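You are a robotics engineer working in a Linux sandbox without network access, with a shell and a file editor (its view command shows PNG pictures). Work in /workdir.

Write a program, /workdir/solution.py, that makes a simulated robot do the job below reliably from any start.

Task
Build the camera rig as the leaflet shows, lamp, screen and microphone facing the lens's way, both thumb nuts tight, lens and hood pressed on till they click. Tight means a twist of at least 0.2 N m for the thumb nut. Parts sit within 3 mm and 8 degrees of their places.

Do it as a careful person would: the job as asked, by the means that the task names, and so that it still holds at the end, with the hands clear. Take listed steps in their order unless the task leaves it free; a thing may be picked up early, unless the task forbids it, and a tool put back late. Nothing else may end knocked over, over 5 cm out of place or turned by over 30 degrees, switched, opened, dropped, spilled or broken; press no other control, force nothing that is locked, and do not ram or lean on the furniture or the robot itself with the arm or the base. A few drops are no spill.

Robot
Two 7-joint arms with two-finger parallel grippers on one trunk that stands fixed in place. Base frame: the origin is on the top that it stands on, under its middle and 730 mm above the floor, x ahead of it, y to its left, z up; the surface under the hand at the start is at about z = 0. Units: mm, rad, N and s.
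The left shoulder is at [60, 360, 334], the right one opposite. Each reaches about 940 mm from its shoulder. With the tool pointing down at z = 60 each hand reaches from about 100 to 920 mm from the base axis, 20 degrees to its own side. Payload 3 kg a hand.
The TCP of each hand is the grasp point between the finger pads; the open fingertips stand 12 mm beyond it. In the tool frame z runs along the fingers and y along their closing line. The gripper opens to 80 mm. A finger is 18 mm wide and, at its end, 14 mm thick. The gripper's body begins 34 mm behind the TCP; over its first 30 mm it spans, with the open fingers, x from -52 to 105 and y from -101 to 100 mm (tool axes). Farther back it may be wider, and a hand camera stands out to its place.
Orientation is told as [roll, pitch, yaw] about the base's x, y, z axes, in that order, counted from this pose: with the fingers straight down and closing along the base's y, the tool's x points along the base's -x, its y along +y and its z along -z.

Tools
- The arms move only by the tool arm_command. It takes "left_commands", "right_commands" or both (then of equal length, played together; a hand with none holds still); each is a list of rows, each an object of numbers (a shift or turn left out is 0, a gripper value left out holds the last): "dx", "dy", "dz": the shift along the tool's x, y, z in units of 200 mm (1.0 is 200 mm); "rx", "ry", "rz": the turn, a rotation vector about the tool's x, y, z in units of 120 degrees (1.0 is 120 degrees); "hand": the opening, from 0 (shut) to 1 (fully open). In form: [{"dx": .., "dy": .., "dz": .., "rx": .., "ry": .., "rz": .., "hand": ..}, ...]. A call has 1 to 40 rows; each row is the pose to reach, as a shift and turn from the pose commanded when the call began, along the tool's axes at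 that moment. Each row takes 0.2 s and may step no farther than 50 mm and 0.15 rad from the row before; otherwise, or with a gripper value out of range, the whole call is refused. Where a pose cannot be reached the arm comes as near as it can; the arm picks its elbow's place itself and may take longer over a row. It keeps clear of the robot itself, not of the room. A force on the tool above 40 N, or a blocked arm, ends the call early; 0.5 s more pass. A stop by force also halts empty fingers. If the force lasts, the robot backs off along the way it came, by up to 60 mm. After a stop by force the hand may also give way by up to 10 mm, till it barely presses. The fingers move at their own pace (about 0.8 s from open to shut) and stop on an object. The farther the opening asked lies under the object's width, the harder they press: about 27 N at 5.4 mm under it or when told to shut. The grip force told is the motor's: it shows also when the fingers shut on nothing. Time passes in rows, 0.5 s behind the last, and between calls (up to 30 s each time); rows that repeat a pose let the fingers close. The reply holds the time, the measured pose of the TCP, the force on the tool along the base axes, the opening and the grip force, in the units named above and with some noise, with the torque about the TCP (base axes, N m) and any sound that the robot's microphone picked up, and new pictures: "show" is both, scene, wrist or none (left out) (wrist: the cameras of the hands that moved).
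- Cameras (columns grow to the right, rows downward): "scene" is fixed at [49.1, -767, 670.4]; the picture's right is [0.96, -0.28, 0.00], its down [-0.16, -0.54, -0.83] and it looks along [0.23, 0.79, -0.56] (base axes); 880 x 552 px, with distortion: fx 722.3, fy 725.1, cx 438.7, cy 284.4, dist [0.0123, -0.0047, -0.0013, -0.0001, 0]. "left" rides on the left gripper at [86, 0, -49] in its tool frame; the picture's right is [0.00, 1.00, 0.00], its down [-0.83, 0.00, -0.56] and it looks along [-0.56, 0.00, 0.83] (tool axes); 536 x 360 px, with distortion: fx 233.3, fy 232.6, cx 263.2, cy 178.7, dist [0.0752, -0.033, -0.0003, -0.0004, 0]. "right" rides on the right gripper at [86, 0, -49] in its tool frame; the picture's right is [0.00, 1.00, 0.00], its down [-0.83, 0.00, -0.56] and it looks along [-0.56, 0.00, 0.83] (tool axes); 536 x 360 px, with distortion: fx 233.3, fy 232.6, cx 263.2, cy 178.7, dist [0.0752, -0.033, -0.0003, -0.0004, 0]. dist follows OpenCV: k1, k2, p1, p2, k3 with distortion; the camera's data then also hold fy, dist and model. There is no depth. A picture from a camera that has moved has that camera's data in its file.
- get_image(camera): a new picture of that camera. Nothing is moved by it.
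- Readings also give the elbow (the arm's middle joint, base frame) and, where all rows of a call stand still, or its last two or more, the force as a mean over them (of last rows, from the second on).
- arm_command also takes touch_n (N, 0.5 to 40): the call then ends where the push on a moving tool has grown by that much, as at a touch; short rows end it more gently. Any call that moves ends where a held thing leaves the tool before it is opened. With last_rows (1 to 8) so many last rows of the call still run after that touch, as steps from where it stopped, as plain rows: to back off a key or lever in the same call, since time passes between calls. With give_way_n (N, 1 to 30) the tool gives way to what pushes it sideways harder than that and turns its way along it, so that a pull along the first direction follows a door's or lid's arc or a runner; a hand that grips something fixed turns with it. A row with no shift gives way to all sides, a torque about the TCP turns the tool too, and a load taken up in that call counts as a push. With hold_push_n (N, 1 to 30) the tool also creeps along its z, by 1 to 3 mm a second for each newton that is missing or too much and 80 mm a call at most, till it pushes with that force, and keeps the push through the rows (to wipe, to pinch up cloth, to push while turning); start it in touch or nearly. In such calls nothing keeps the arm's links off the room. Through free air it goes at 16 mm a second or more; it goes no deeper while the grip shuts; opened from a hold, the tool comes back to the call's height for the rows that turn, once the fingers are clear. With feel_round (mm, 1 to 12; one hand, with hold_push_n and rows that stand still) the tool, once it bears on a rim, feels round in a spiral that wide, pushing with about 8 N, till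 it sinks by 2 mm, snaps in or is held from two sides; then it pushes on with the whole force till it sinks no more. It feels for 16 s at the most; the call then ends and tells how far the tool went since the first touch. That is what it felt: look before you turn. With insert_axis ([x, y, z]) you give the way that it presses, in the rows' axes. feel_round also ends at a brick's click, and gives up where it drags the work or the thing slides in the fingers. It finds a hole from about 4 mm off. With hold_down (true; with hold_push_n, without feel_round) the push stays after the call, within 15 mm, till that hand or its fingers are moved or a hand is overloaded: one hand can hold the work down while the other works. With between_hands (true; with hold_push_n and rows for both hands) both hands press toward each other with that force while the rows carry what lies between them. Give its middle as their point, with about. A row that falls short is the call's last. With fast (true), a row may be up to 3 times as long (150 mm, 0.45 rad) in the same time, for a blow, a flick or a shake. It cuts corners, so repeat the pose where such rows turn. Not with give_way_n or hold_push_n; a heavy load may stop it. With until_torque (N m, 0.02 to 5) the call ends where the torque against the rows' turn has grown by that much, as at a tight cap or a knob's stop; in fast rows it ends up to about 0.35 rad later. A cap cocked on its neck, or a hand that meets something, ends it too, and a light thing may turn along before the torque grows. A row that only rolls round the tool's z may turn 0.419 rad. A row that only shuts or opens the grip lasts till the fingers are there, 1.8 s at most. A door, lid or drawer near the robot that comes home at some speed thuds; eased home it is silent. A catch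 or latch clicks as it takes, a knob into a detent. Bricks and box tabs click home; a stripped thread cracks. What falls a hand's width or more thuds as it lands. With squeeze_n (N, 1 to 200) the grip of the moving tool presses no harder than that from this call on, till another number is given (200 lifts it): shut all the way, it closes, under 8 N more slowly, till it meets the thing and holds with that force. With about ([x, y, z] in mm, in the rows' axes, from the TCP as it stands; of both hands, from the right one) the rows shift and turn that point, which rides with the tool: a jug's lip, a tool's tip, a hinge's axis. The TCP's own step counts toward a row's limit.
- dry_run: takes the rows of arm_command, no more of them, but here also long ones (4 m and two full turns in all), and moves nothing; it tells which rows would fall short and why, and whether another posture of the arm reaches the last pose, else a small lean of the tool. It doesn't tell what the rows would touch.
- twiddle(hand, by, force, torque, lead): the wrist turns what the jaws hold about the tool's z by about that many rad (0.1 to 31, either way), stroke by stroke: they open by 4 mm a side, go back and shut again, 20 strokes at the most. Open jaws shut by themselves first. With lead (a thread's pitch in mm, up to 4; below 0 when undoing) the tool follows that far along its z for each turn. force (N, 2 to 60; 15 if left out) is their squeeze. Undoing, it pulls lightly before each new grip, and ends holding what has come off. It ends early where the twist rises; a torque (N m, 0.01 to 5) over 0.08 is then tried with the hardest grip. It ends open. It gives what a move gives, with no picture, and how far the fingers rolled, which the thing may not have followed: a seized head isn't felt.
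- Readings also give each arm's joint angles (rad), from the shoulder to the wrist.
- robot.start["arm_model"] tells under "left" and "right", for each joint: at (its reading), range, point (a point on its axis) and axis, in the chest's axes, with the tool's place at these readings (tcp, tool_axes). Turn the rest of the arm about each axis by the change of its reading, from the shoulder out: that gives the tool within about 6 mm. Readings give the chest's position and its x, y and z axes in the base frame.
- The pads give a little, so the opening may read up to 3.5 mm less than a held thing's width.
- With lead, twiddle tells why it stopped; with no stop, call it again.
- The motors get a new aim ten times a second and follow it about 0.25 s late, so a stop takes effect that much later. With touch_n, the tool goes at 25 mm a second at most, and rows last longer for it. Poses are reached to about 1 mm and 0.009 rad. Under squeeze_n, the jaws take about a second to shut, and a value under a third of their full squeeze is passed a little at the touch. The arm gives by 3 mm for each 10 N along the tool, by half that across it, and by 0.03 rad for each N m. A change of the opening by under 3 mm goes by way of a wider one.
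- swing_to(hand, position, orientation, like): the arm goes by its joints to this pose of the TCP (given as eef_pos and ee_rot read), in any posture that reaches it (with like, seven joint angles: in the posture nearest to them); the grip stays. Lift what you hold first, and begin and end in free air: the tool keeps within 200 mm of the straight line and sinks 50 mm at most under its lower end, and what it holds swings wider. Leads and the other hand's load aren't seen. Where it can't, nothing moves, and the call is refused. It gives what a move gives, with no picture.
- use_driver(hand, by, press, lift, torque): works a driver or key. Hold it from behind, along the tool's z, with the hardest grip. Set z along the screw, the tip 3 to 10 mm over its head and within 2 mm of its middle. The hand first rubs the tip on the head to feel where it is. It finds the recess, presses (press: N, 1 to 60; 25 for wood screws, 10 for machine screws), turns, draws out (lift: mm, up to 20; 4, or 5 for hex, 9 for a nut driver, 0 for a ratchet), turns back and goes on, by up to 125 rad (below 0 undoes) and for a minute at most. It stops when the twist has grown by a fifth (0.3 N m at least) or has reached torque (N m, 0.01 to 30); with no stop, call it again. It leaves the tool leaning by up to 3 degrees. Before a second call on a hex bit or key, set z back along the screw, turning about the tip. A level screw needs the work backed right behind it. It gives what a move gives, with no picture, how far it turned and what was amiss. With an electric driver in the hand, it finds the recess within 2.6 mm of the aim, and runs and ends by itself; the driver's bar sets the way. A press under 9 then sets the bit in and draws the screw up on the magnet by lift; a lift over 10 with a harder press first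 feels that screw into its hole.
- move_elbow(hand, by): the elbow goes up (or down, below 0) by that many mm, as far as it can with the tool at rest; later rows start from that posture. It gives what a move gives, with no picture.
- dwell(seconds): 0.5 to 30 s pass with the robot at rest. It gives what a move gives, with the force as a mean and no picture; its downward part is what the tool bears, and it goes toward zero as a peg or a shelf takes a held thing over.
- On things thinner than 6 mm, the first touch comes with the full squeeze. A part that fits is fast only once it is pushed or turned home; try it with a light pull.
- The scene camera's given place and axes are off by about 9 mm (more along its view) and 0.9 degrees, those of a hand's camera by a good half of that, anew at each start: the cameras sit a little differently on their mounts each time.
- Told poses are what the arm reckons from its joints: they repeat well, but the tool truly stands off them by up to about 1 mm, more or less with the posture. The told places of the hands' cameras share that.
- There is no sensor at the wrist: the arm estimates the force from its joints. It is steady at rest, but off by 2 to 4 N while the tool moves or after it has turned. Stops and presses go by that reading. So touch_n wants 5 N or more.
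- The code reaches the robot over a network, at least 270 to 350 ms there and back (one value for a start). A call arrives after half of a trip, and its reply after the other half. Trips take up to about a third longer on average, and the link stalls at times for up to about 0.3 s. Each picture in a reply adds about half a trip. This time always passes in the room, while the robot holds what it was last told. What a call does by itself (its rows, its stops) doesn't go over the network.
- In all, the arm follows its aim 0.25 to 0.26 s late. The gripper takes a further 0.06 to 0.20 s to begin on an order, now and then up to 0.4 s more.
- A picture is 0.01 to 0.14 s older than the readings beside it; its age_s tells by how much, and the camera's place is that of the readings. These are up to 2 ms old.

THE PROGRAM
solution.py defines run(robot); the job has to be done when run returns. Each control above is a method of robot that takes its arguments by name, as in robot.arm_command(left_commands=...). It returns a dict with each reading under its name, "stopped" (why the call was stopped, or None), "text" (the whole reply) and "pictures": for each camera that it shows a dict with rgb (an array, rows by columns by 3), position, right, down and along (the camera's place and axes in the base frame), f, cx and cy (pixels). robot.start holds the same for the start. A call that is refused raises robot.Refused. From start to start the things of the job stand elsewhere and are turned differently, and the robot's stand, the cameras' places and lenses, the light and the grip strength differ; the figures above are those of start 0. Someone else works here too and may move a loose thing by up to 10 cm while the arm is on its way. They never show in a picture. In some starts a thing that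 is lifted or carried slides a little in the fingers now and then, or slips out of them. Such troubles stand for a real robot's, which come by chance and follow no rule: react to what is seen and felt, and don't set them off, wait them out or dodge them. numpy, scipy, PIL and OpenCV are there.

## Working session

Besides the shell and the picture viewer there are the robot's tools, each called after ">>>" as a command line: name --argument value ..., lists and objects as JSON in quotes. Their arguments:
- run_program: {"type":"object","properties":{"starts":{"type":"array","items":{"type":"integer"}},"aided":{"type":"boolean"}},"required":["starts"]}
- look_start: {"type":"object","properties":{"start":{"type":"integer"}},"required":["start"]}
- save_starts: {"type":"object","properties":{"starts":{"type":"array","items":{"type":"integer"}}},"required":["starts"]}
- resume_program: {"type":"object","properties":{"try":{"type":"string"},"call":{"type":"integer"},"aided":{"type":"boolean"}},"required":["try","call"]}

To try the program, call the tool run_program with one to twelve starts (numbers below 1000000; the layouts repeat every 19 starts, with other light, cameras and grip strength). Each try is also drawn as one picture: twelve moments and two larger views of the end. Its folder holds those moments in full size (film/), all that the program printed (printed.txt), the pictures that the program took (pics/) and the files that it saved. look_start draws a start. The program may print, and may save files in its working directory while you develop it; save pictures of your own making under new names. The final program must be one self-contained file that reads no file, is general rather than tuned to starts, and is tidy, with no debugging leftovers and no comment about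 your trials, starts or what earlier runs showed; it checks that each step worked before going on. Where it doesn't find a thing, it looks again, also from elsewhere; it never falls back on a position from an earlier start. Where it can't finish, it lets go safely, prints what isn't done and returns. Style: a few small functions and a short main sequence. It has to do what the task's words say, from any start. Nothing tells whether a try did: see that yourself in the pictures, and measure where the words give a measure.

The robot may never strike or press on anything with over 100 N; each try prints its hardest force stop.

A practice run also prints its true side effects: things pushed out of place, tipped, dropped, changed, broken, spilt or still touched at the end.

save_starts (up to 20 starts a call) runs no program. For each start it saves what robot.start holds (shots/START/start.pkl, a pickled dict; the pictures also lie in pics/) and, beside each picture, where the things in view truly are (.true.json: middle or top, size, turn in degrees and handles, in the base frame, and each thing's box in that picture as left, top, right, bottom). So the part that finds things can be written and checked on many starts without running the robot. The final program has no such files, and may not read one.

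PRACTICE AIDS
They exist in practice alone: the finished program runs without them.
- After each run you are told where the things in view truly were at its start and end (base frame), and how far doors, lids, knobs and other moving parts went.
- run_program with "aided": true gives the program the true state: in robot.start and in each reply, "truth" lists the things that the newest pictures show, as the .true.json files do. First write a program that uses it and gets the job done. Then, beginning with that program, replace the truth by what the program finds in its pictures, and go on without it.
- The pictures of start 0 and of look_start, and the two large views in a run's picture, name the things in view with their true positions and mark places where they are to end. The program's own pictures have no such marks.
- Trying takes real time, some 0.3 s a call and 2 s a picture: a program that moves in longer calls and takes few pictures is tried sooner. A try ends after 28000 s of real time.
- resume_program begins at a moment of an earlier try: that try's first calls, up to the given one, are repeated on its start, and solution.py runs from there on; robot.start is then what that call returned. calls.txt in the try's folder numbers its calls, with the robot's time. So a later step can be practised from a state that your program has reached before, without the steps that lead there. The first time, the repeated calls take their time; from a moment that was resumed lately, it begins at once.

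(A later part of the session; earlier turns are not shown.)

>>> run_program --starts '[104,58,59,60,61,62,63,67]'

```text
start 104: the program ran to its end; ended at 1511 s after 619 calls; force stops 0; side effects: none; picture: runs/031_start104/film.png
truly, at the start (base frame, mm): rig baseplate middle [399.0, -77.0, 69.0], turned -180.0 degrees; release plate middle [340.0, 294.0, 11.0], turned 120.0 degrees; video camera middle [461.0, 130.0, 39.0], turned -98.0 degrees; camera battery middle [673.0, 190.0, 21.0], turned -89.0 degrees; memory card middle [465.0, 252.0, 21.0], turned -62.0 degrees; side grip middle [387.0, -370.0, 45.0], turned -106.0 degrees; side grip middle [381.0, -279.0, 45.0], turned 115.0 degrees; bridge bar middle [259.0, -60.0, 10.0], turned 89.0 degrees; video lamp middle [119.0, -116.0, 26.0], turned -129.0 degrees; amber filter middle [579.0, -329.0, 34.0], turned -116.0 degrees; shock mount middle [364.0, 151.0, 17.0], turned -104.0 degrees; microphone middle [201.0, -232.0, 18.0], turned 130.0 degrees; windscreen middle [334.0, -212.0, 20.0], turned 77.0 degrees; monitor middle [154.0, 22.0, 31.0], turned -13.0 degrees; power bank middle [251.0, -395.0, 20.0], turned 12.0 degrees; thumb nut middle [398.0, -203.0, 7.0], turned 36.0 degrees
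truly, at the end (base frame, mm): rig baseplate middle [399.0, -77.0, 69.0], turned -180.0 degrees; release plate middle [399.0, -52.0, 25.0], turned 0.0 degrees; video camera middle [399.0, -49.0, 65.0], turned -180.0 degrees; camera battery middle [439.0, -52.0, 81.0], turned -180.0 degrees; memory card middle [359.0, -52.0, 87.0], turned 0.0 degrees; side grip middle [323.0, -52.0, 59.0], turned -61.0 degrees; side grip middle [475.0, -52.0, 59.0], turned 162.0 degrees; bridge bar middle [399.0, -52.0, 115.0], turned -180.0 degrees; video lamp middle [423.0, -48.0, 139.0], turned -180.0 degrees; amber filter middle [423.0, -38.0, 150.0], turned 0.0 degrees; shock mount middle [365.0, -52.0, 130.0], turned -180.0 degrees; microphone middle [365.0, -49.0, 152.0], turned -180.0 degrees; windscreen middle [365.0, -21.0, 160.0], turned 0.0 degrees; monitor middle [344.0, -115.0, 156.0], turned 0.0 degrees; power bank middle [444.0, -112.0, 34.0], turned -180.0 degrees; thumb nut middle [323.0, -52.0, 120.0], turned 44.0 degrees

start 58: the program ran to its end; ended at 1389 s after 591 calls; force stops 0; side effects: none; picture: runs/031_start58/film.png
truly, at the start (base frame, mm): rig baseplate middle [419.0, -71.0, 69.0], turned -88.0 degrees; release plate middle [268.0, 63.0, 11.0], turned -150.0 degrees; video camera middle [462.0, 154.0, 39.0], turned -101.0 degrees; camera battery middle [187.0, 176.0, 21.0], turned 26.0 degrees; memory card middle [395.0, 271.0, 21.0], turned -85.0 degrees; side grip middle [485.0, -217.0, 45.0], turned -58.0 degrees; side grip middle [546.0, -443.0, 45.0], turned 84.0 degrees; bridge bar middle [180.0, -91.0, 10.0], turned 75.0 degrees; video lamp middle [369.0, -266.0, 26.0], turned 4.0 degrees; amber filter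 middle [542.0, -349.0, 34.0], turned -102.0 degrees; shock mount middle [420.0, -206.0, 17.0], turned 23.0 degrees; microphone middle [293.0, -105.0, 18.0], turned 106.0 degrees; windscreen middle [178.0, -258.0, 20.0], turned -176.0 degrees; monitor middle [530.0, 229.0, 31.0], turned -89.0 degrees; power bank middle [367.0, -357.0, 20.0], turned -31.0 degrees; thumb nut middle [295.0, -233.0, 7.0], turned -78.0 degrees
truly, at the end (base frame, mm): rig baseplate middle [419.0, -71.0, 69.0], turned -88.0 degrees; release plate middle [394.0, -72.0, 25.0], turned 92.0 degrees; video camera middle [391.0, -72.0, 65.0], turned -88.0 degrees; camera battery middle [393.0, -32.0, 81.0], turned -88.0 degrees; side grip middle [396.0, -147.0, 59.0], turned -147.0 degrees; side grip middle [392.0, 4.0, 59.0], turned 85.0 degrees; bridge bar middle [394.0, -72.0, 115.0], turned -89.0 degrees; video lamp middle [390.0, -48.0, 139.0], turned -89.0 degrees; amber filter middle [380.0, -47.0, 150.0], turned 91.0 degrees; shock mount middle [395.0, -106.0, 130.0], turned 91.0 degrees; microphone middle [392.0, -106.0, 152.0], turned -88.0 degrees; windscreen middle [363.0, -108.0, 160.0], turned 92.0 degrees; monitor middle [459.0, -125.0, 156.0], turned 92.0 degrees; power bank middle [454.0, -25.0, 34.0], turned 92.0 degrees; thumb nut middle [392.0, 4.0, 120.0], turned 53.0 degrees; thumb nut middle [396.0, -148.0, 120.0], turned -100.0 degrees
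the left hand cannot get to its place; trying again
the lamp is not where it was; trying again

start 59: the program ran to its end; ended at 1696 s after 665 calls; force stops 0; side effects: none; picture: runs/031_start59/film.png
truly, at the start (base frame, mm): rig baseplate middle [410.0, -50.0, 69.0], turned -90.0 degrees; release plate middle [294.0, 183.0, 11.0], turned 15.0 degrees; video camera middle [474.0, 135.0, 39.0], turned -101.0 degrees; camera battery middle [502.0, -63.0, 21.0], turned 15.0 degrees; memory card middle [462.0, 273.0, 21.0], turned -89.0 degrees; side grip middle [456.0, -461.0, 45.0], turned -26.0 degrees; side grip middle [306.0, -375.0, 45.0], turned -55.0 degrees; bridge bar middle [245.0, -14.0, 10.0], turned 108.0 degrees; video lamp middle [90.0, -202.0, 26.0], turned -68.0 degrees; amber filter middle [451.0, -355.0, 34.0], turned -69.0 degrees; shock mount middle [321.0, -266.0, 17.0], turned 137.0 degrees; microphone middle [501.0, -185.0, 18.0], turned 0.0 degrees; windscreen middle [637.0, -412.0, 20.0], turned 151.0 degrees; monitor middle [141.0, 245.0, 31.0], turned 39.0 degrees; power bank middle [257.0, -210.0, 20.0], turned 86.0 degrees; thumb nut middle [245.0, -312.0, 7.0], turned -71.0 degrees
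truly, at the end (base frame, mm): rig baseplate middle [410.0, -50.0, 69.0], turned -90.0 degrees; video camera middle [381.0, -50.0, 65.0], turned -88.0 degrees; side grip middle [384.0, 26.0, 59.0], turned 77.0 degrees; side grip middle [384.0, -126.0, 59.0], turned 95.0 degrees; bridge bar middle [385.0, -50.0, 115.0], turned -90.0 degrees; video lamp middle [381.0, -26.0, 139.0], turned -92.0 degrees; amber filter middle [371.0, -25.0, 150.0], turned -92.0 degrees; shock mount middle [385.0, -84.0, 130.0], turned 90.0 degrees; microphone middle [382.0, -84.0, 152.0], turned -90.0 degrees; windscreen middle [353.0, -84.0, 160.0], turned -90.0 degrees; monitor middle [448.0, -105.0, 156.0], turned 90.0 degrees; power bank middle [446.0, -5.0, 34.0], turned 90.0 degrees; thumb nut middle [385.0, -126.0, 120.0], turned -2.0 degrees; thumb nut middle [385.0, 26.0, 120.0], turned -15.0 degrees; camera lens middle [335.0, -52.0, 59.0], turned -88.0 degrees; lens hood middle [306.0, -53.0, 59.0], turned -89.0 degrees
the right hand cannot get to its place; trying again
the right hand cannot get to its place; trying again
the right hand cannot get to its place; trying again
the right hand cannot get to its place; trying again
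the right hand cannot get to its place; trying again
the right hand cannot get to its place; trying again

start 60: the program ran to its end; ended at 1362 s after 585 calls; force stops 0; side effects: none; picture: runs/031_start60/film.png
truly, at the start (base frame, mm): rig baseplate middle [430.0, 13.0, 69.0], turned -86.0 degrees; release plate middle [182.0, 208.0, 11.0], turned 55.0 degrees; video camera middle [483.0, 264.0, 39.0], turned -83.0 degrees; camera battery middle [363.0, 184.0, 21.0], turned -117.0 degrees; memory card middle [384.0, 288.0, 21.0], turned -85.0 degrees; side grip middle [368.0, -151.0, 45.0], turned 164.0 degrees; side grip middle [300.0, -251.0, 45.0], turned -118.0 degrees; bridge bar middle [268.0, 50.0, 10.0], turned -89.0 degrees; video lamp middle [168.0, 107.0, 26.0], turned -112.0 degrees; amber filter middle [444.0, -148.0, 34.0], turned -78.0 degrees; shock mount middle [327.0, 55.0, 17.0], turned 120.0 degrees; microphone middle [372.0, -234.0, 18.0], turned 42.0 degrees; windscreen middle [530.0, -249.0, 20.0], turned -19.0 degrees; monitor middle [517.0, 441.0, 31.0], turned -177.0 degrees; power bank middle [208.0, -213.0, 20.0], turned -155.0 degrees; thumb nut middle [239.0, -122.0, 7.0], turned -96.0 degrees
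truly, at the end (base frame, mm): rig baseplate middle [429.0, 13.0, 69.0], turned -86.0 degrees; video camera middle [401.0, 11.0, 65.0], turned -86.0 degrees; camera battery middle [403.0, 51.0, 81.0], turned -86.0 degrees; side grip middle [400.0, 87.0, 59.0], turned -133.0 degrees; side grip middle [409.0, -64.0, 59.0], turned -175.0 degrees; bridge bar middle [404.0, 11.0, 115.0], turned -86.0 degrees; video lamp middle [399.0, 35.0, 139.0], turned -87.0 degrees; amber filter middle [389.0, 35.0, 150.0], turned -87.0 degrees; shock mount middle [406.0, -22.0, 130.0], turned -86.0 degrees; microphone middle [404.0, -22.0, 152.0], turned -87.0 degrees; windscreen middle [375.0, -24.0, 160.0], turned 94.0 degrees; monitor middle [471.0, -39.0, 156.0], turned 93.0 degrees; power bank middle [462.0, 60.0, 34.0], turned -87.0 degrees; thumb nut middle [409.0, -64.0, 120.0], turned -75.0 degrees; thumb nut middle [400.0, 87.0, 120.0], turned 173.0 degrees; camera lens middle [355.0, 8.0, 59.0], turned -86.0 degrees

start 61: the program ran to its end; ended at 1431 s after 583 calls; force stops 0; side effects: none; picture: runs/031_start61/film.png
truly, at the start (base frame, mm): rig baseplate middle [393.0, -33.0, 69.0], turned -92.0 degrees; release plate middle [576.0, 401.0, 11.0], turned -53.0 degrees; video camera middle [436.0, 251.0, 39.0], turned -110.0 degrees; camera battery middle [335.0, 337.0, 21.0], turned 125.0 degrees; memory card middle [551.0, 300.0, 21.0], turned -87.0 degrees; side grip middle [589.0, -259.0, 45.0], turned 47.0 degrees; side grip middle [281.0, -176.0, 45.0], turned -139.0 degrees; bridge bar middle [277.0, 264.0, 10.0], turned -170.0 degrees; video lamp middle [374.0, -252.0, 26.0], turned -150.0 degrees; amber filter middle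 [464.0, -279.0, 34.0], turned -100.0 degrees; shock mount middle [502.0, -98.0, 17.0], turned 175.0 degrees; microphone middle [194.0, -167.0, 18.0], turned 148.0 degrees; windscreen middle [368.0, -184.0, 20.0], turned -10.0 degrees; monitor middle [256.0, 38.0, 31.0], turned 179.0 degrees; power bank middle [120.0, -194.0, 20.0], turned -80.0 degrees; thumb nut middle [139.0, 22.0, 7.0], turned -91.0 degrees
truly, at the end (base frame, mm): rig baseplate middle [392.0, -33.0, 69.0], turned -92.0 degrees; release plate middle [367.0, -32.0, 25.0], turned -92.0 degrees; video camera middle [364.0, -32.0, 65.0], turned -92.0 degrees; camera battery middle [369.0, 7.0, 81.0], turned 88.0 degrees; memory card middle [366.0, -73.0, 87.0], turned -92.0 degrees; side grip middle [370.0, 44.0, 59.0], turned 105.0 degrees; side grip middle [364.0, -108.0, 59.0], turned -141.0 degrees; bridge bar middle [367.0, -32.0, 115.0], turned -92.0 degrees; video lamp middle [364.0, -7.0, 139.0], turned -93.0 degrees; amber filter middle [355.0, -6.0, 150.0], turned -93.0 degrees; shock mount middle [366.0, -65.0, 130.0], turned -92.0 degrees; microphone middle [363.0, -65.0, 152.0], turned -93.0 degrees; windscreen middle [335.0, -64.0, 160.0], turned 87.0 degrees; monitor middle [428.0, -89.0, 156.0], turned 88.0 degrees; power bank middle [429.0, 11.0, 34.0], turned -91.0 degrees; thumb nut middle [370.0, 44.0, 120.0], turned 178.0 degrees

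start 62: the program ran to its end; ended at 1412 s after 571 calls; force stops 0; side effects: none; picture: runs/031_start62/film.png
truly, at the start (base frame, mm): rig baseplate middle [435.0, -4.0, 69.0], turned 89.0 degrees; release plate middle [326.0, 166.0, 11.0], turned -91.0 degrees; video camera middle [424.0, 184.0, 39.0], turned -108.0 degrees; camera battery middle [215.0, 76.0, 21.0], turned 168.0 degrees; memory card middle [440.0, 339.0, 21.0], turned -60.0 degrees; side grip middle [394.0, -341.0, 45.0], turned -122.0 degrees; side grip middle [525.0, -370.0, 45.0], turned -93.0 degrees; bridge bar middle [195.0, -34.0, 10.0], turned 26.0 degrees; video lamp middle [193.0, -246.0, 26.0], turned 137.0 degrees; amber filter middle [482.0, -304.0, 34.0], turned -76.0 degrees; shock mount middle [286.0, -165.0, 17.0], turned -116.0 degrees; microphone middle [368.0, -202.0, 18.0], turned 121.0 degrees; windscreen middle [457.0, -228.0, 20.0], turned 70.0 degrees; monitor middle [243.0, 252.0, 31.0], turned 77.0 degrees; power bank middle [192.0, -139.0, 20.0], turned -173.0 degrees; thumb nut middle [275.0, 65.0, 7.0], turned -57.0 degrees
truly, at the end (base frame, mm): rig baseplate middle [307.0, 50.0, 69.0], turned 116.0 degrees; release plate middle [329.0, 60.0, 25.0], turned 116.0 degrees; video camera middle [332.0, 61.0, 65.0], turned 116.0 degrees; camera battery middle [346.0, 24.0, 81.0], turned 116.0 degrees; side grip middle [296.0, 129.0, 59.0], turned -36.0 degrees; side grip middle [362.0, -8.0, 59.0], turned -50.0 degrees; bridge bar middle [329.0, 61.0, 115.0], turned 117.0 degrees; video lamp middle [342.0, 41.0, 139.0], turned 117.0 degrees; amber filter middle [351.0, 45.0, 150.0], turned -63.0 degrees; shock mount middle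 [314.0, 91.0, 130.0], turned 118.0 degrees; microphone middle [316.0, 93.0, 152.0], turned 119.0 degrees; windscreen middle [341.0, 106.0, 160.0], turned 119.0 degrees; monitor middle [248.0, 82.0, 156.0], turned -64.0 degrees; power bank middle [294.0, -6.0, 34.0], turned -64.0 degrees; thumb nut middle [362.0, -8.0, 120.0], turned -67.0 degrees; thumb nut middle [295.0, 129.0, 120.0], turned -18.0 degrees

start 63: the program ran to its end; ended at 1357 s after 584 calls; force stops 0; side effects: none; picture: runs/031_start63/film.png
truly, at the start (base frame, mm): rig baseplate middle [410.0, 50.0, 69.0], turned -90.0 degrees; release plate middle [177.0, 8.0, 11.0], turned -72.0 degrees; video camera middle [469.0, 264.0, 39.0], turned -105.0 degrees; camera battery middle [398.0, 385.0, 21.0], turned 42.0 degrees; memory card middle [495.0, 374.0, 21.0], turned -100.0 degrees; side grip middle [423.0, -97.0, 45.0], turned -154.0 degrees; side grip middle [566.0, -238.0, 45.0], turned -39.0 degrees; bridge bar middle [260.0, 50.0, 10.0], turned -90.0 degrees; video lamp middle [304.0, -96.0, 26.0], turned -65.0 degrees; amber filter middle [459.0, -170.0, 34.0], turned -91.0 degrees; shock mount middle [362.0, 214.0, 17.0], turned -14.0 degrees; microphone middle [370.0, -187.0, 18.0], turned 19.0 degrees; windscreen middle [314.0, 61.0, 20.0], turned 6.0 degrees; monitor middle [176.0, 189.0, 31.0], turned 141.0 degrees; power bank middle [226.0, -230.0, 20.0], turned -148.0 degrees; thumb nut middle [209.0, -143.0, 7.0], turned -121.0 degrees
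truly, at the end (base frame, mm): rig baseplate middle [410.0, 50.0, 69.0], turned -90.0 degrees; release plate middle [385.0, 50.0, 25.0], turned 90.0 degrees; video camera middle [382.0, 49.0, 65.0], turned -90.0 degrees; camera battery middle [385.0, 89.0, 81.0], turned -90.0 degrees; memory card middle [385.0, 9.0, 87.0], turned -90.0 degrees; side grip middle [385.0, 126.0, 59.0], turned -124.0 degrees; side grip middle [384.0, -27.0, 59.0], turned -55.0 degrees; bridge bar middle [385.0, 50.0, 115.0], turned -90.0 degrees; video lamp middle [382.0, 74.0, 139.0], turned -89.0 degrees; amber filter middle [372.0, 73.0, 150.0], turned -89.0 degrees; shock mount middle [385.0, 16.0, 130.0], turned -90.0 degrees; microphone middle [382.0, 16.0, 152.0], turned -90.0 degrees; windscreen middle [354.0, 15.0, 160.0], turned -90.0 degrees; monitor middle [448.0, -5.0, 156.0], turned 90.0 degrees; power bank middle [446.0, 94.0, 34.0], turned -90.0 degrees; thumb nut middle [384.0, -26.0, 120.0], turned -10.0 degrees
the camera is not where it was; trying again

start 67: the program ran to its end; ended at 1501 s after 645 calls; force stops 0; side effects: none; picture: runs/031_start67/film.png
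truly, at the start (base frame, mm): rig baseplate middle [430.0, -77.0, 69.0], turned -104.0 degrees; release plate middle [565.0, 275.0, 11.0], turned 159.0 degrees; video camera middle [393.0, 118.0, 39.0], turned -66.0 degrees; camera battery middle [236.0, 141.0, 21.0], turned 115.0 degrees; memory card middle [535.0, 205.0, 21.0], turned -123.0 degrees; side grip middle [386.0, -268.0, 45.0], turned 16.0 degrees; side grip middle [323.0, -358.0, 45.0], turned -106.0 degrees; bridge bar middle [236.0, 35.0, 10.0], turned 23.0 degrees; video lamp middle [222.0, -132.0, 26.0], turned 55.0 degrees; amber filter middle [455.0, -260.0, 34.0], turned -104.0 degrees; microphone middle [202.0, -368.0, 18.0], turned 136.0 degrees; windscreen middle [588.0, -433.0, 20.0], turned 2.0 degrees; monitor middle [257.0, 217.0, 31.0], turned 177.0 degrees; power bank middle [551.0, -363.0, 20.0], turned -97.0 degrees; thumb nut middle [452.0, -448.0, 7.0], turned -34.0 degrees; camera lens middle [484.0, 116.0, 26.0], turned 6.0 degrees
truly, at the end (base frame, mm): rig baseplate middle [429.0, -76.0, 69.0], turned -104.0 degrees; release plate middle [405.0, -70.0, 25.0], turned -104.0 degrees; video camera middle [402.0, -70.0, 65.0], turned -104.0 degrees; camera battery middle [416.0, -32.0, 81.0], turned 76.0 degrees; side grip middle [423.0, 3.0, 59.0], turned 47.0 degrees; side grip middle [387.0, -144.0, 59.0], turned 15.0 degrees; bridge bar middle [405.0, -71.0, 115.0], turned -104.0 degrees; video lamp middle [408.0, -46.0, 139.0], turned -104.0 degrees; amber filter middle [399.0, -44.0, 150.0], turned -104.0 degrees; shock mount middle [397.0, -103.0, 130.0], turned 76.0 degrees; microphone middle [395.0, -103.0, 152.0], turned -104.0 degrees; windscreen middle [367.0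, -95.0, 160.0], turned 76.0 degrees; monitor middle [453.0, -139.0, 156.0], turned 76.0 degrees; power bank middle [475.0, -41.0, 34.0], turned -104.0 degrees; thumb nut middle [423.0, 3.0, 120.0], turned 26.0 degrees; thumb nut middle [387.0, -144.0, 120.0], turned -15.0 degrees
the power bank is not where it was; trying again
the left arm does not get through; trying again
the microphone has slid in the fingers; trying again
```

```bash
cd /workdir; ls runs/031_start59 runs/031_start59/film; cat > /tmp/ends.py <<'EOF'
import re,numpy as np,collections
T={
104:"rig baseplate 399 -77 69 -180;release plate 399 -52 25 0;video camera 399 -49 65 -180;battery 439 -52 81 -180;card 359 -52 87 0;grip 323 -52 59 0;grip 475 -52 59 0;bar 399 -52 115 -180;lamp 423 -48 139 -180;filter 423 -38 150 0;mount 365 -52 130 -180;mic 365 -49 152 -180;wind 365 -21 160 0;monitor 344 -115 156 0;bank 444 -112 34 -180;nut 323 -52 120 0",
58:"rig baseplate 419 -71 69 -88;release plate 394 -72 25 92;video camera 391 -72 65 -88;battery 393 -32 81 -88;grip 396 -147 59 0;grip 392 4 59 0;bar 394 -72 115 -89;lamp 390 -48 139 -89;filter 380 -47 150 91;mount 395 -106 130 91;mic 392 -106 152 -88;wind 363 -108 160 92;monitor 459 -125 156 92;bank 454 -25 34 92;nut 392 4 120 0;nut 396 -148 120 0",
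59:"rig baseplate 410 -50 69 -90;video camera 381 -50 65 -88;grip 384 26 59 0;grip 384 -126 59 0;bar 385 -50 115 -90;lamp 381 -26 139 -92;filter 371 -25 150 -92;mount 385 -84 130 90;mic 382 -84 152 -90;wind 353 -84 160 -90;monitor 448 -105 156 90;bank 446 -5 34 90;nut 385 -126 120 0;nut 385 26 120 0;lens 335 -52 59 -88;hood 306 -53 59 -89",
60:"rig baseplate 429 13 69 -86;video camera 401 11 65 -86;battery 403 51 81 -86;grip 400 87 59 0;grip 409 -64 59 0;bar 404 11 115 -86;lamp 399 35 139 -87;filter 389 35 150 -87;mount 406 -22 130 -86;mic 404 -22 152 -87;wind 375 -24 160 94;monitor 471 -39 156 93;bank 462 60 34 -87;nut 409 -64 120 0;nut 400 87 120 0;lens 355 8 59 -86",
61:"rig baseplate 392 -33 69 -92;release plate 367 -32 25 -92;video camera 364 -32 65 -92;battery 369 7 81 88;card 366 -73 87 -92;grip 370 44 59 0;grip 364 -108 59 0;bar 367 -32 115 -92;lamp 364 -7 139 -93;filter 355 -6 150 -93;mount 366 -65 130 -92;mic 363 -65 152 -93;wind 335 -64 160 87;monitor 428 -89 156 88;bank 429 11 34 -91;nut 370 44 120 0",
62:"rig baseplate 307 50 69 116;release plate 329 60 25 116;video camera 332 61 65 116;battery 346 24 81 116;grip 296 129 59 0;grip 362 -8 59 0;bar 329 61 115 117;lamp 342 41 139 117;filter 351 45 150 -63;mount 314 91 130 118;mic 316 93 152 119;wind 341 106 160 119;monitor 248 82 156 -64;bank 294 -6 34 -64;nut 362 -8 120 0;nut 295 129 120 0",
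63:"rig baseplate 410 50 69 -90;release plate 385 50 25 90;video camera 382 49 65 -90;battery 385 89 81 -90;card 385 9 87 -90;grip 385 126 59 0;grip 384 -27 59 0;bar 385 50 115 -90;lamp 382 74 139 -89;filter 372 73 150 -89;mount 385 16 130 -90;mic 382 16 152 -90;wind 354 15 160 -90;monitor 448 -5 156 90;bank 446 94 34 -90;nut 384 -26 120 0",
67:"rig baseplate 429 -76 69 -104;release plate 405 -70 25 -104;video camera 402 -70 65 -104;battery 416 -32 81 76;grip 423 3 59 0;grip 387 -144 59 0;bar 405 -71 115 -104;lamp 408 -46 139 -104;filter 399 -44 150 -104;mount 397 -103 130 76;mic 395 -103 152 -104;wind 367 -95 160 76;monitor 453 -139 156 76;bank 475 -41 34 -104;nut 423 3 120 0;nut 387 -144 120 0",
64:"rig baseplate 408 -61 69 -19;release plate 400 -85 25 161;video camera 399 -88 65 -19;battery 362 -71 81 161;grip 328 -60 59 0;grip 472 -110 59 0;bar 400 -84 115 -19;lamp 376 -79 139 -19;filter 373 -88 150 161;mount 432 -95 130 161;mic 432 -98 152 -19;wind 422 -125 160 161;monitor 473 -43 156 161;bank 378 -13 34 161;nut 472 -110 120 0;nut 328 -60 120 0",
46:"rig baseplate 381 7 69 -82;video camera 353 3 65 -82;battery 351 42 81 98;grip 346 78 59 0;grip 366 -72 59 0;bar 356 3 115 -82;lamp 350 27 139 -83;filter 340 25 150 97;mount 361 -31 130 -82;mic 358 -32 152 -82;wind 329 -36 160 98;monitor 426 -42 156 98;bank 410 56 34 98;nut 345 78 120 0;nut 366 -72 120 0;lens 307 -4 59 -82"}
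P=collections.defaultdict(list)
for n,t in T.items():
    R=[(' '.join(w[:-4]),*map(float,w[-4:])) for w in map(str.split,t.split(';'))]; _,bx,by,_,ba=R[0]; a=np.radians(ba)
    for name,x,y,z,yaw in R[1:]:
        u,v=(x-bx)*np.cos(a)+(y-by)*np.sin(a),-(x-bx)*np.sin(a)+(y-by)*np.cos(a)
        if name in('grip','nut'): name+='+-'[int(u<0)]; yaw=ba
        P[name].append((u,v,z,(yaw-ba+90)%180-90,n))
for k,v in P.items():
    v=np.array(v); m=np.median(v[:,:3],0); print(f'{k:14s} n={len(v):2d} median {m.round(1)} max dev {np.linalg.norm(v[:,:3]-m,axis=1).max():.1f} mm, max turn {np.abs(v[:,3]).max():.0f}')
EOF
python3 /tmp/ends.py; python3 - <<'EOF'
import cv2,numpy as np
ims=[cv2.imread(f'/workdir/runs/031_start{n}/film.png') for n in (104,58,59,60,61,62,63,67)]
import glob
out=[]
for n in (104,58,59,60,61,62,63,67):
    f=sorted(glob.glob(f'/workdir/runs/031_start{n}/film/*'))[-1]; im=cv2.imread(f); print(n,f,im.shape)
EOF
grep -ciE "click" runs/031_start*/calls.txt; head -5 runs/031_start59/calls.txt | cut -c1-300; grep -i twiddle runs/031_start59/calls.txt | cut -c1-300
```

```text
runs/031_start59:
calls.txt
film
film.png
pics
printed.txt
solution.py

runs/031_start59/film:
00_0s.png
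01_36s.png
02_117s.png
03_167s.png
04_233s.png
05_321s.png
06_496s.png
07_776s.png
08_1026s.png
09_1202s.png
10_1523s.png
11_1696s.png
release plate  n= 7 median [ -0. -25.  25.] max dev 1.1 mm, max turn 0
video camera   n=10 median [  0. -28.  65.] max dev 1.3 mm, max turn 2
battery        n= 9 median [-39.7 -24.4  81. ] max dev 1.2 mm, max turn 0
card           n= 3 median [ 40.9 -25.   87. ] max dev 0.9 mm, max turn 0
grip+          n=10 median [ 76.  -25.4  59. ] max dev 1.2 mm, max turn 0
grip-          n=10 median [-76.  -24.9  59. ] max dev 1.1 mm, max turn 0
bar            n=10 median [ 1.00e-01 -2.50e+01  1.15e+02] max dev 1.0 mm, max turn 1
lamp           n=10 median [-24.  -28.1 139. ] max dev 1.3 mm, max turn 2
filter         n=10 median [-24.2 -38.  150. ] max dev 1.5 mm, max turn 2
mount          n=10 median [ 34. -25. 130.] max dev 1.1 mm, max turn 2
mic            n=10 median [ 34.  -27.9 152. ] max dev 1.5 mm, max turn 3
wind           n=10 median [ 34. -56. 160.] max dev 2.0 mm, max turn 3
monitor        n=10 median [ 55.  38. 156.] max dev 1.0 mm, max turn 1
bank           n=10 median [-44.7  36.   34. ] max dev 1.0 mm, max turn 1
nut+           n= 9 median [ 76.1 -25.3 120. ] max dev 1.5 mm, max turn 0
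nut-           n= 8 median [-75.9 -24.8 120. ] max dev 1.1 mm, max turn 0
lens           n= 3 median [  0.6 -74.8  59. ] max dev 1.4 mm, max turn 2
hood           n= 1 median [   3. -104.   59.] max dev 0.0 mm, max turn 1
104 /workdir/runs/031_start104/film/11_1511s.png (400, 640, 3)
58 /workdir/runs/031_start58/film/11_1389s.png (400, 640, 3)
59 /workdir/runs/031_start59/film/11_1696s.png (400, 640, 3)
60 /workdir/runs/031_start60/film/11_1362s.png (400, 640, 3)
61 /workdir/runs/031_start61/film/11_1431s.png (400, 640, 3)
62 /workdir/runs/031_start62/film/11_1412s.png (400, 640, 3)
63 /workdir/runs/031_start63/film/11_1357s.png (400, 640, 3)
67 /workdir/runs/031_start67/film/11_1501s.png (400, 640, 3)
runs/031_start104/calls.txt:0
runs/031_start58/calls.txt:0
runs/031_start59/calls.txt:0
runs/031_start60/calls.txt:0
runs/031_start61/calls.txt:0
runs/031_start62/calls.txt:0
runs/031_start63/calls.txt:0
runs/031_start67/calls.txt:0
1 1.5 s arm_command
2 3.4 s arm_command
3 5.1 s swing_to
4 7.7 s swing_to
5 8.0 s get_image
306 635.9 s twiddle
308 699.1 s twiddle
367 861.3 s twiddle
369 924.3 s twiddle
```

```bash
cd /workdir; python3 - <<'EOF'
import cv2,numpy as np,glob,json,os
out=[]
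for n in (104,58,59,60,61,62,63,67):
    fs=sorted(glob.glob(f'/workdir/runs/031_start{n}/pics/*.png'),key=lambda f:int(os.path.basename(f).split('_')[0]))
    end=cv2.imread(sorted(glob.glob(f'/workdir/runs/031_start{n}/film/*'))[-1])[60:330,170:490]
    last=cv2.imread(fs[-1])[0:360,50:477]; last=cv2.resize(last,(320,270))
    im=np.hstack([end,last]); im=np.clip(255*(im/255)**0.75,0,255).astype(np.uint8); cv2.putText(im,str(n),(4,20),0,0.7,(0,255,255),2); out.append(im)
cv2.imwrite('/workdir/v/ends031.png',np.vstack([np.hstack(out[i:i+2]) for i in range(0,8,2)]))
EOF
cat runs/031_start*/printed.txt | sort | uniq -c; sed -n '/^def press/,/^def put_on/p' dev/k_hands.py | head -120; grep -n "was not felt" -B14 -A6 dev/k_hands.py
```

```text
      1 the camera is not where it was; trying again
      1 the lamp is not where it was; trying again
      1 the left arm does not get through; trying again
      1 the left hand cannot get to its place; trying again
      1 the microphone has slid in the fingers; trying again
      1 the power bank is not where it was; trying again
      6 the right hand cannot get to its place; trying again
299-    stop = cheapest(places_for(bench, part, step, [arm.hold]))
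300-    if stop is None:
301-        raise Trouble(f'the {part.name} cannot be put on as it is held')
302-    seat = inv(host.pose) @ stop.part_pose
303-    enter(bench, stop, True)
304-    for attempt in range(4):
305-        check_grip(arm)
306-        line_up(bench, arm, host, seat @ shift(z=step.depth + 4), attempt or part.name in HARD_TO_SEE)
307-        save(bench, '_hover')  # dev
308-        goal, off_centre = host.pose @ seat, np.hypot(*arm.hold.pose[:2, 3]) > 13
309-        if screw_on(arm, step, goal) if part.name == 'thumb nut' else insert(arm, step, goal, attempt or not off_centre):
310-            break
311-        check_grip(arm)
312-        if not arm.gets_to(frame(arm.way_back[0][:3, 3], arm.aim[:3, :3]), step=3, touch_n=12):
313:            print(f'The {part.name} holds fast, but was not felt to be home.')
314-            break
315-    else:
316-        if host.name in ON_STUDS:
317-            arm.back_out()
318-            check_seated(bench, host, next(s for s in STEPS if s.name == host.name), [bench.look(arm)])
319-        raise Trouble(f'the {part.name} does not go on')
```

View /workdir/v/ends031.png

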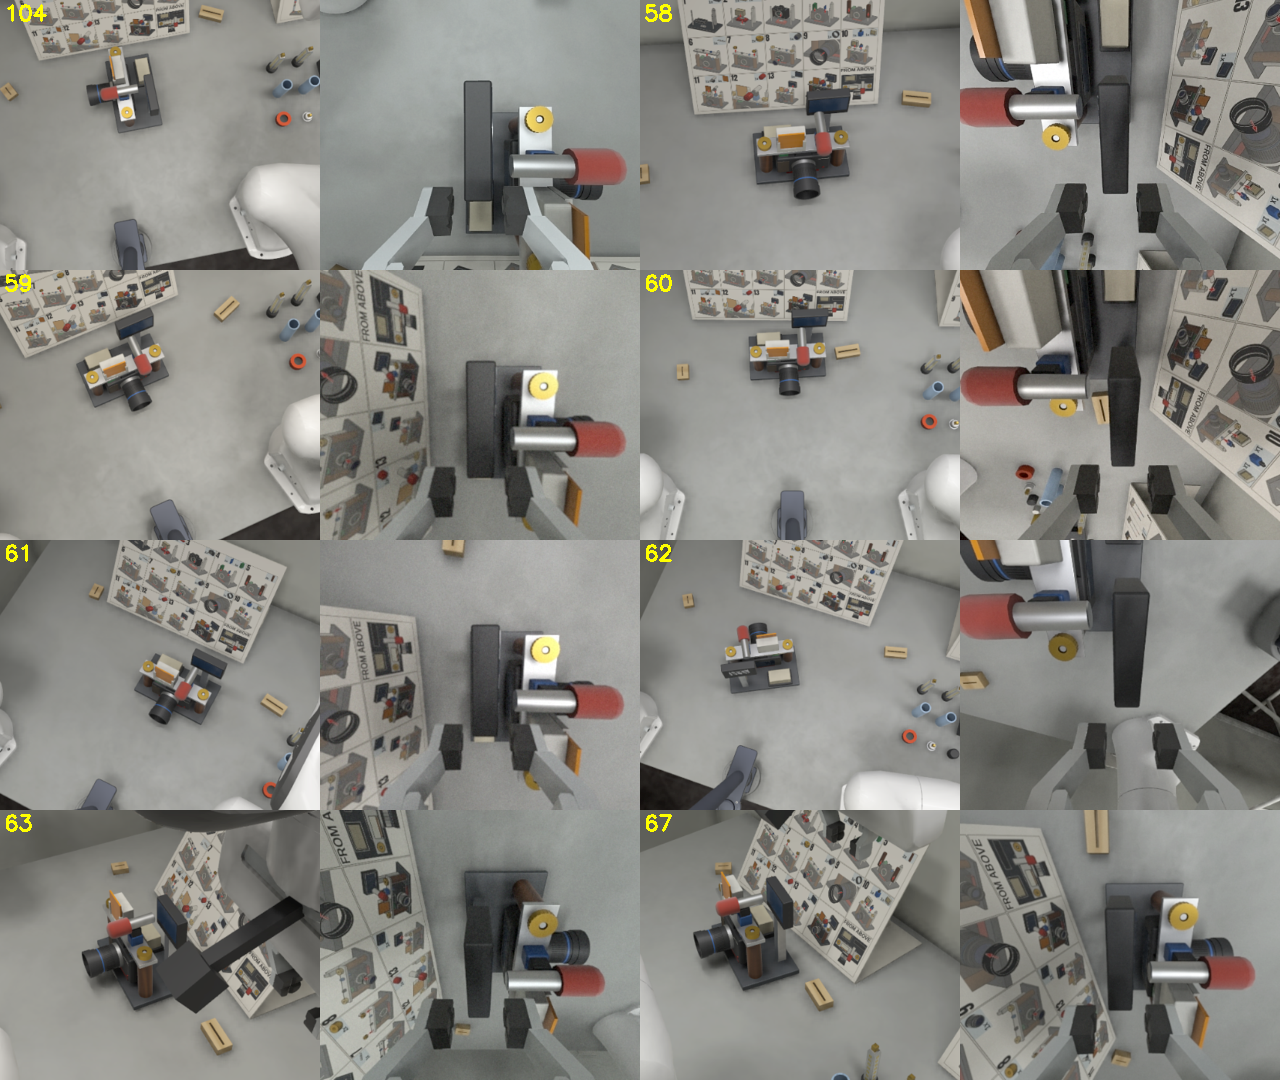

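```bash
cd /workdir; cmp solution.py runs/031_start59/solution.py && echo same
```

```text
same
```

>>> run_program --starts '[65,68]'

```text
start 65: the program ran to its end; ended at 1377 s after 574 calls; force stops 0; side effects: none; picture: runs/032_start65/film.png
truly, at the start (base frame, mm): rig baseplate middle [381.0, 6.0, 69.0], turned -82.0 degrees; release plate middle [296.0, 178.0, 11.0], turned -43.0 degrees; video camera middle [430.0, 219.0, 39.0], turned -97.0 degrees; camera battery middle [191.0, 133.0, 21.0], turned 18.0 degrees; side grip middle [347.0, -144.0, 45.0], turned -47.0 degrees; side grip middle [294.0, -265.0, 45.0], turned 70.0 degrees; bridge bar middle [153.0, -100.0, 10.0], turned -20.0 degrees; video lamp middle [200.0, 57.0, 26.0], turned -71.0 degrees; amber filter middle [497.0, -285.0, 34.0], turned -91.0 degrees; shock mount middle [147.0, 33.0, 17.0], turned -80.0 degrees; microphone middle [334.0, -323.0, 18.0], turned -95.0 degrees; windscreen middle [424.0, -251.0, 20.0], turned -52.0 degrees; monitor middle [180.0, 234.0, 31.0], turned -28.0 degrees; power bank middle [563.0, -310.0, 20.0], turned -141.0 degrees; thumb nut middle [192.0, -187.0, 7.0], turned 22.0 degrees; thumb nut middle [118.0, -226.0, 7.0], turned 40.0 degrees
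truly, at the end (base frame, mm): rig baseplate middle [381.0, 6.0, 69.0], turned -82.0 degrees; video camera middle [353.0, 2.0, 65.0], turned -82.0 degrees; camera battery middle [351.0, 42.0, 81.0], turned 98.0 degrees; side grip middle [346.0, 78.0, 59.0], turned 6.0 degrees; side grip middle [367.0, -72.0, 59.0], turned 18.0 degrees; bridge bar middle [356.0, 3.0, 115.0], turned -82.0 degrees; video lamp middle [350.0, 27.0, 139.0], turned -83.0 degrees; amber filter middle [340.0, 26.0, 150.0], turned -83.0 degrees; shock mount middle [361.0, -30.0, 130.0], turned -81.0 degrees; microphone middle [358.0, -31.0, 152.0], turned -81.0 degrees; windscreen middle [330.0, -36.0, 160.0], turned 99.0 degrees; monitor middle [426.0, -42.0, 156.0], turned 98.0 degrees; power bank middle [410.0, 56.0, 34.0], turned 98.0 degrees; thumb nut middle [345.0, 78.0, 120.0], turned 66.0 degrees; thumb nut middle [367.0, -72.0, 120.0], turned 47.0 degrees; camera lens middle [308.0, -4.0, 59.0], turned 98.0 degrees

start 68: the program ran to its end; ended at 2101 s after 912 calls; force stops 2, the hardest at 40 N; side effects: none; picture: runs/032_start68/film.png
truly, at the start (base frame, mm): rig baseplate middle [361.0, -84.0, 69.0], turned -77.0 degrees; release plate middle [556.0, 238.0, 11.0], turned 100.0 degrees; video camera middle [384.0, 122.0, 39.0], turned -80.0 degrees; camera battery middle [314.0, 159.0, 21.0], turned -59.0 degrees; memory card middle [489.0, 258.0, 21.0], turned -90.0 degrees; side grip middle [391.0, -230.0, 45.0], turned -127.0 degrees; side grip middle [332.0, -277.0, 45.0], turned -103.0 degrees; bridge bar middle [118.0, -214.0, 10.0], turned -173.0 degrees; video lamp middle [213.0, -107.0, 26.0], turned 106.0 degrees; amber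 filter middle [432.0, -376.0, 34.0], turned -92.0 degrees; shock mount middle [547.0, -330.0, 17.0], turned 29.0 degrees; microphone middle [222.0, -369.0, 18.0], turned -106.0 degrees; windscreen middle [259.0, -283.0, 20.0], turned -108.0 degrees; monitor middle [107.0, 46.0, 31.0], turned 90.0 degrees; power bank middle [343.0, -367.0, 20.0], turned -78.0 degrees; thumb nut middle [181.0, 70.0, 7.0], turned -158.0 degrees
truly, at the end (base frame, mm): rig baseplate middle [361.0, -85.0, 69.0], turned -77.0 degrees; video camera middle [333.0, -90.0, 65.0], turned -77.0 degrees; camera battery middle [327.0, -51.0, 81.0], turned -77.0 degrees; side grip middle [354.0, -164.0, 59.0], turned -174.0 degrees; side grip middle [319.0, -16.0, 59.0], turned -148.0 degrees; bridge bar middle [336.0, -90.0, 115.0], turned -77.0 degrees; video lamp middle [328.0, -68.0, 139.0], turned -78.0 degrees; amber filter middle [318.0, -70.0, 150.0], turned -78.0 degrees; shock mount middle [344.0, -124.0, 130.0], turned 103.0 degrees; microphone middle [341.0, -124.0, 152.0], turned -78.0 degrees; windscreen middle [313.0, -131.0, 160.0], turned -78.0 degrees; monitor middle [410.0, -130.0, 156.0], turned 103.0 degrees; power bank middle [385.0, -33.0, 34.0], turned -77.0 degrees; thumb nut middle [319.0, -16.0, 120.0], turned -131.0 degrees; thumb nut middle [354.0, -164.0, 120.0], turned 76.0 degrees; camera lens middle [288.0, -101.0, 59.0], turned 103.0 degrees
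the side grip does not go on; trying again
the side grip does not go on; trying again
the left hand cannot get to its place; trying again
the left hand cannot get to its place; trying again
the lamp has moved; trying again
The lamp holds fast, but was not felt to be home.
the lamp is not where it was; trying again
the left hand cannot get to its place; trying again
the left hand cannot get to its place; trying again
the monitor has moved; trying again
```

View /workdir/runs/032_start68/film.png

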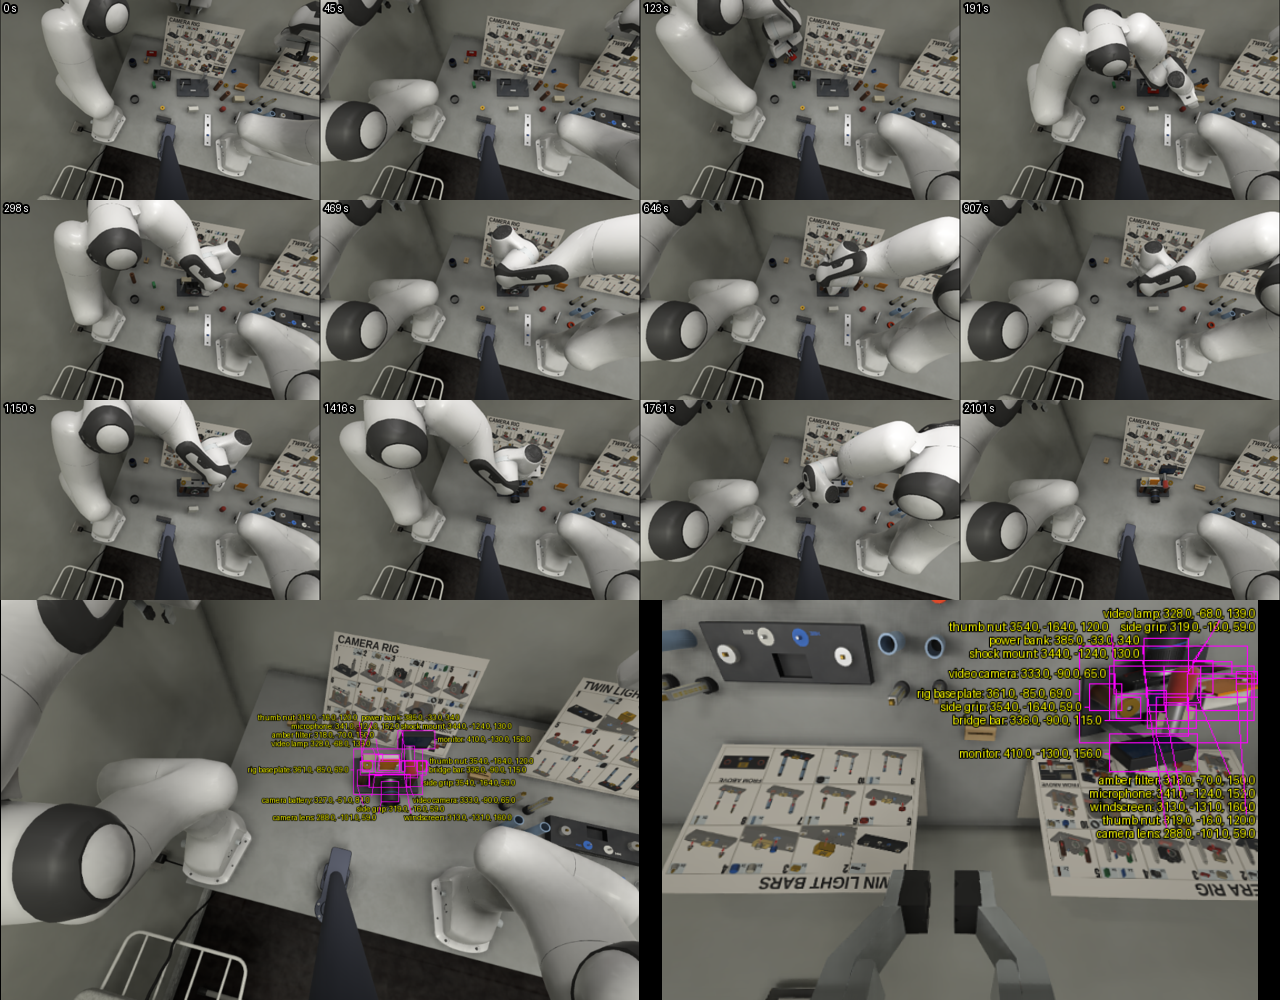

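View /workdir/runs/032_start65/film/11_1377s.png

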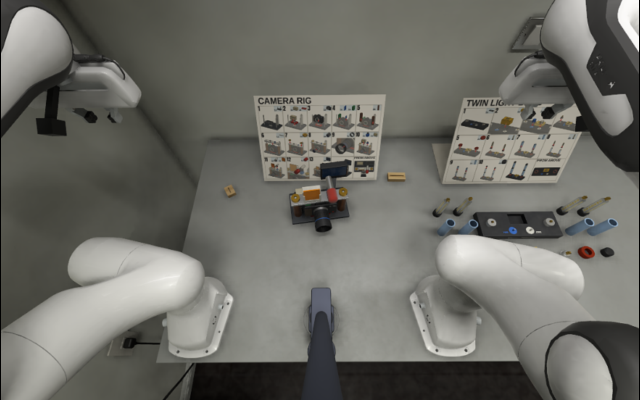

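```bash
cd /workdir; cmp solution.py runs/032_start68/solution.py && echo same
```

```text
same
```

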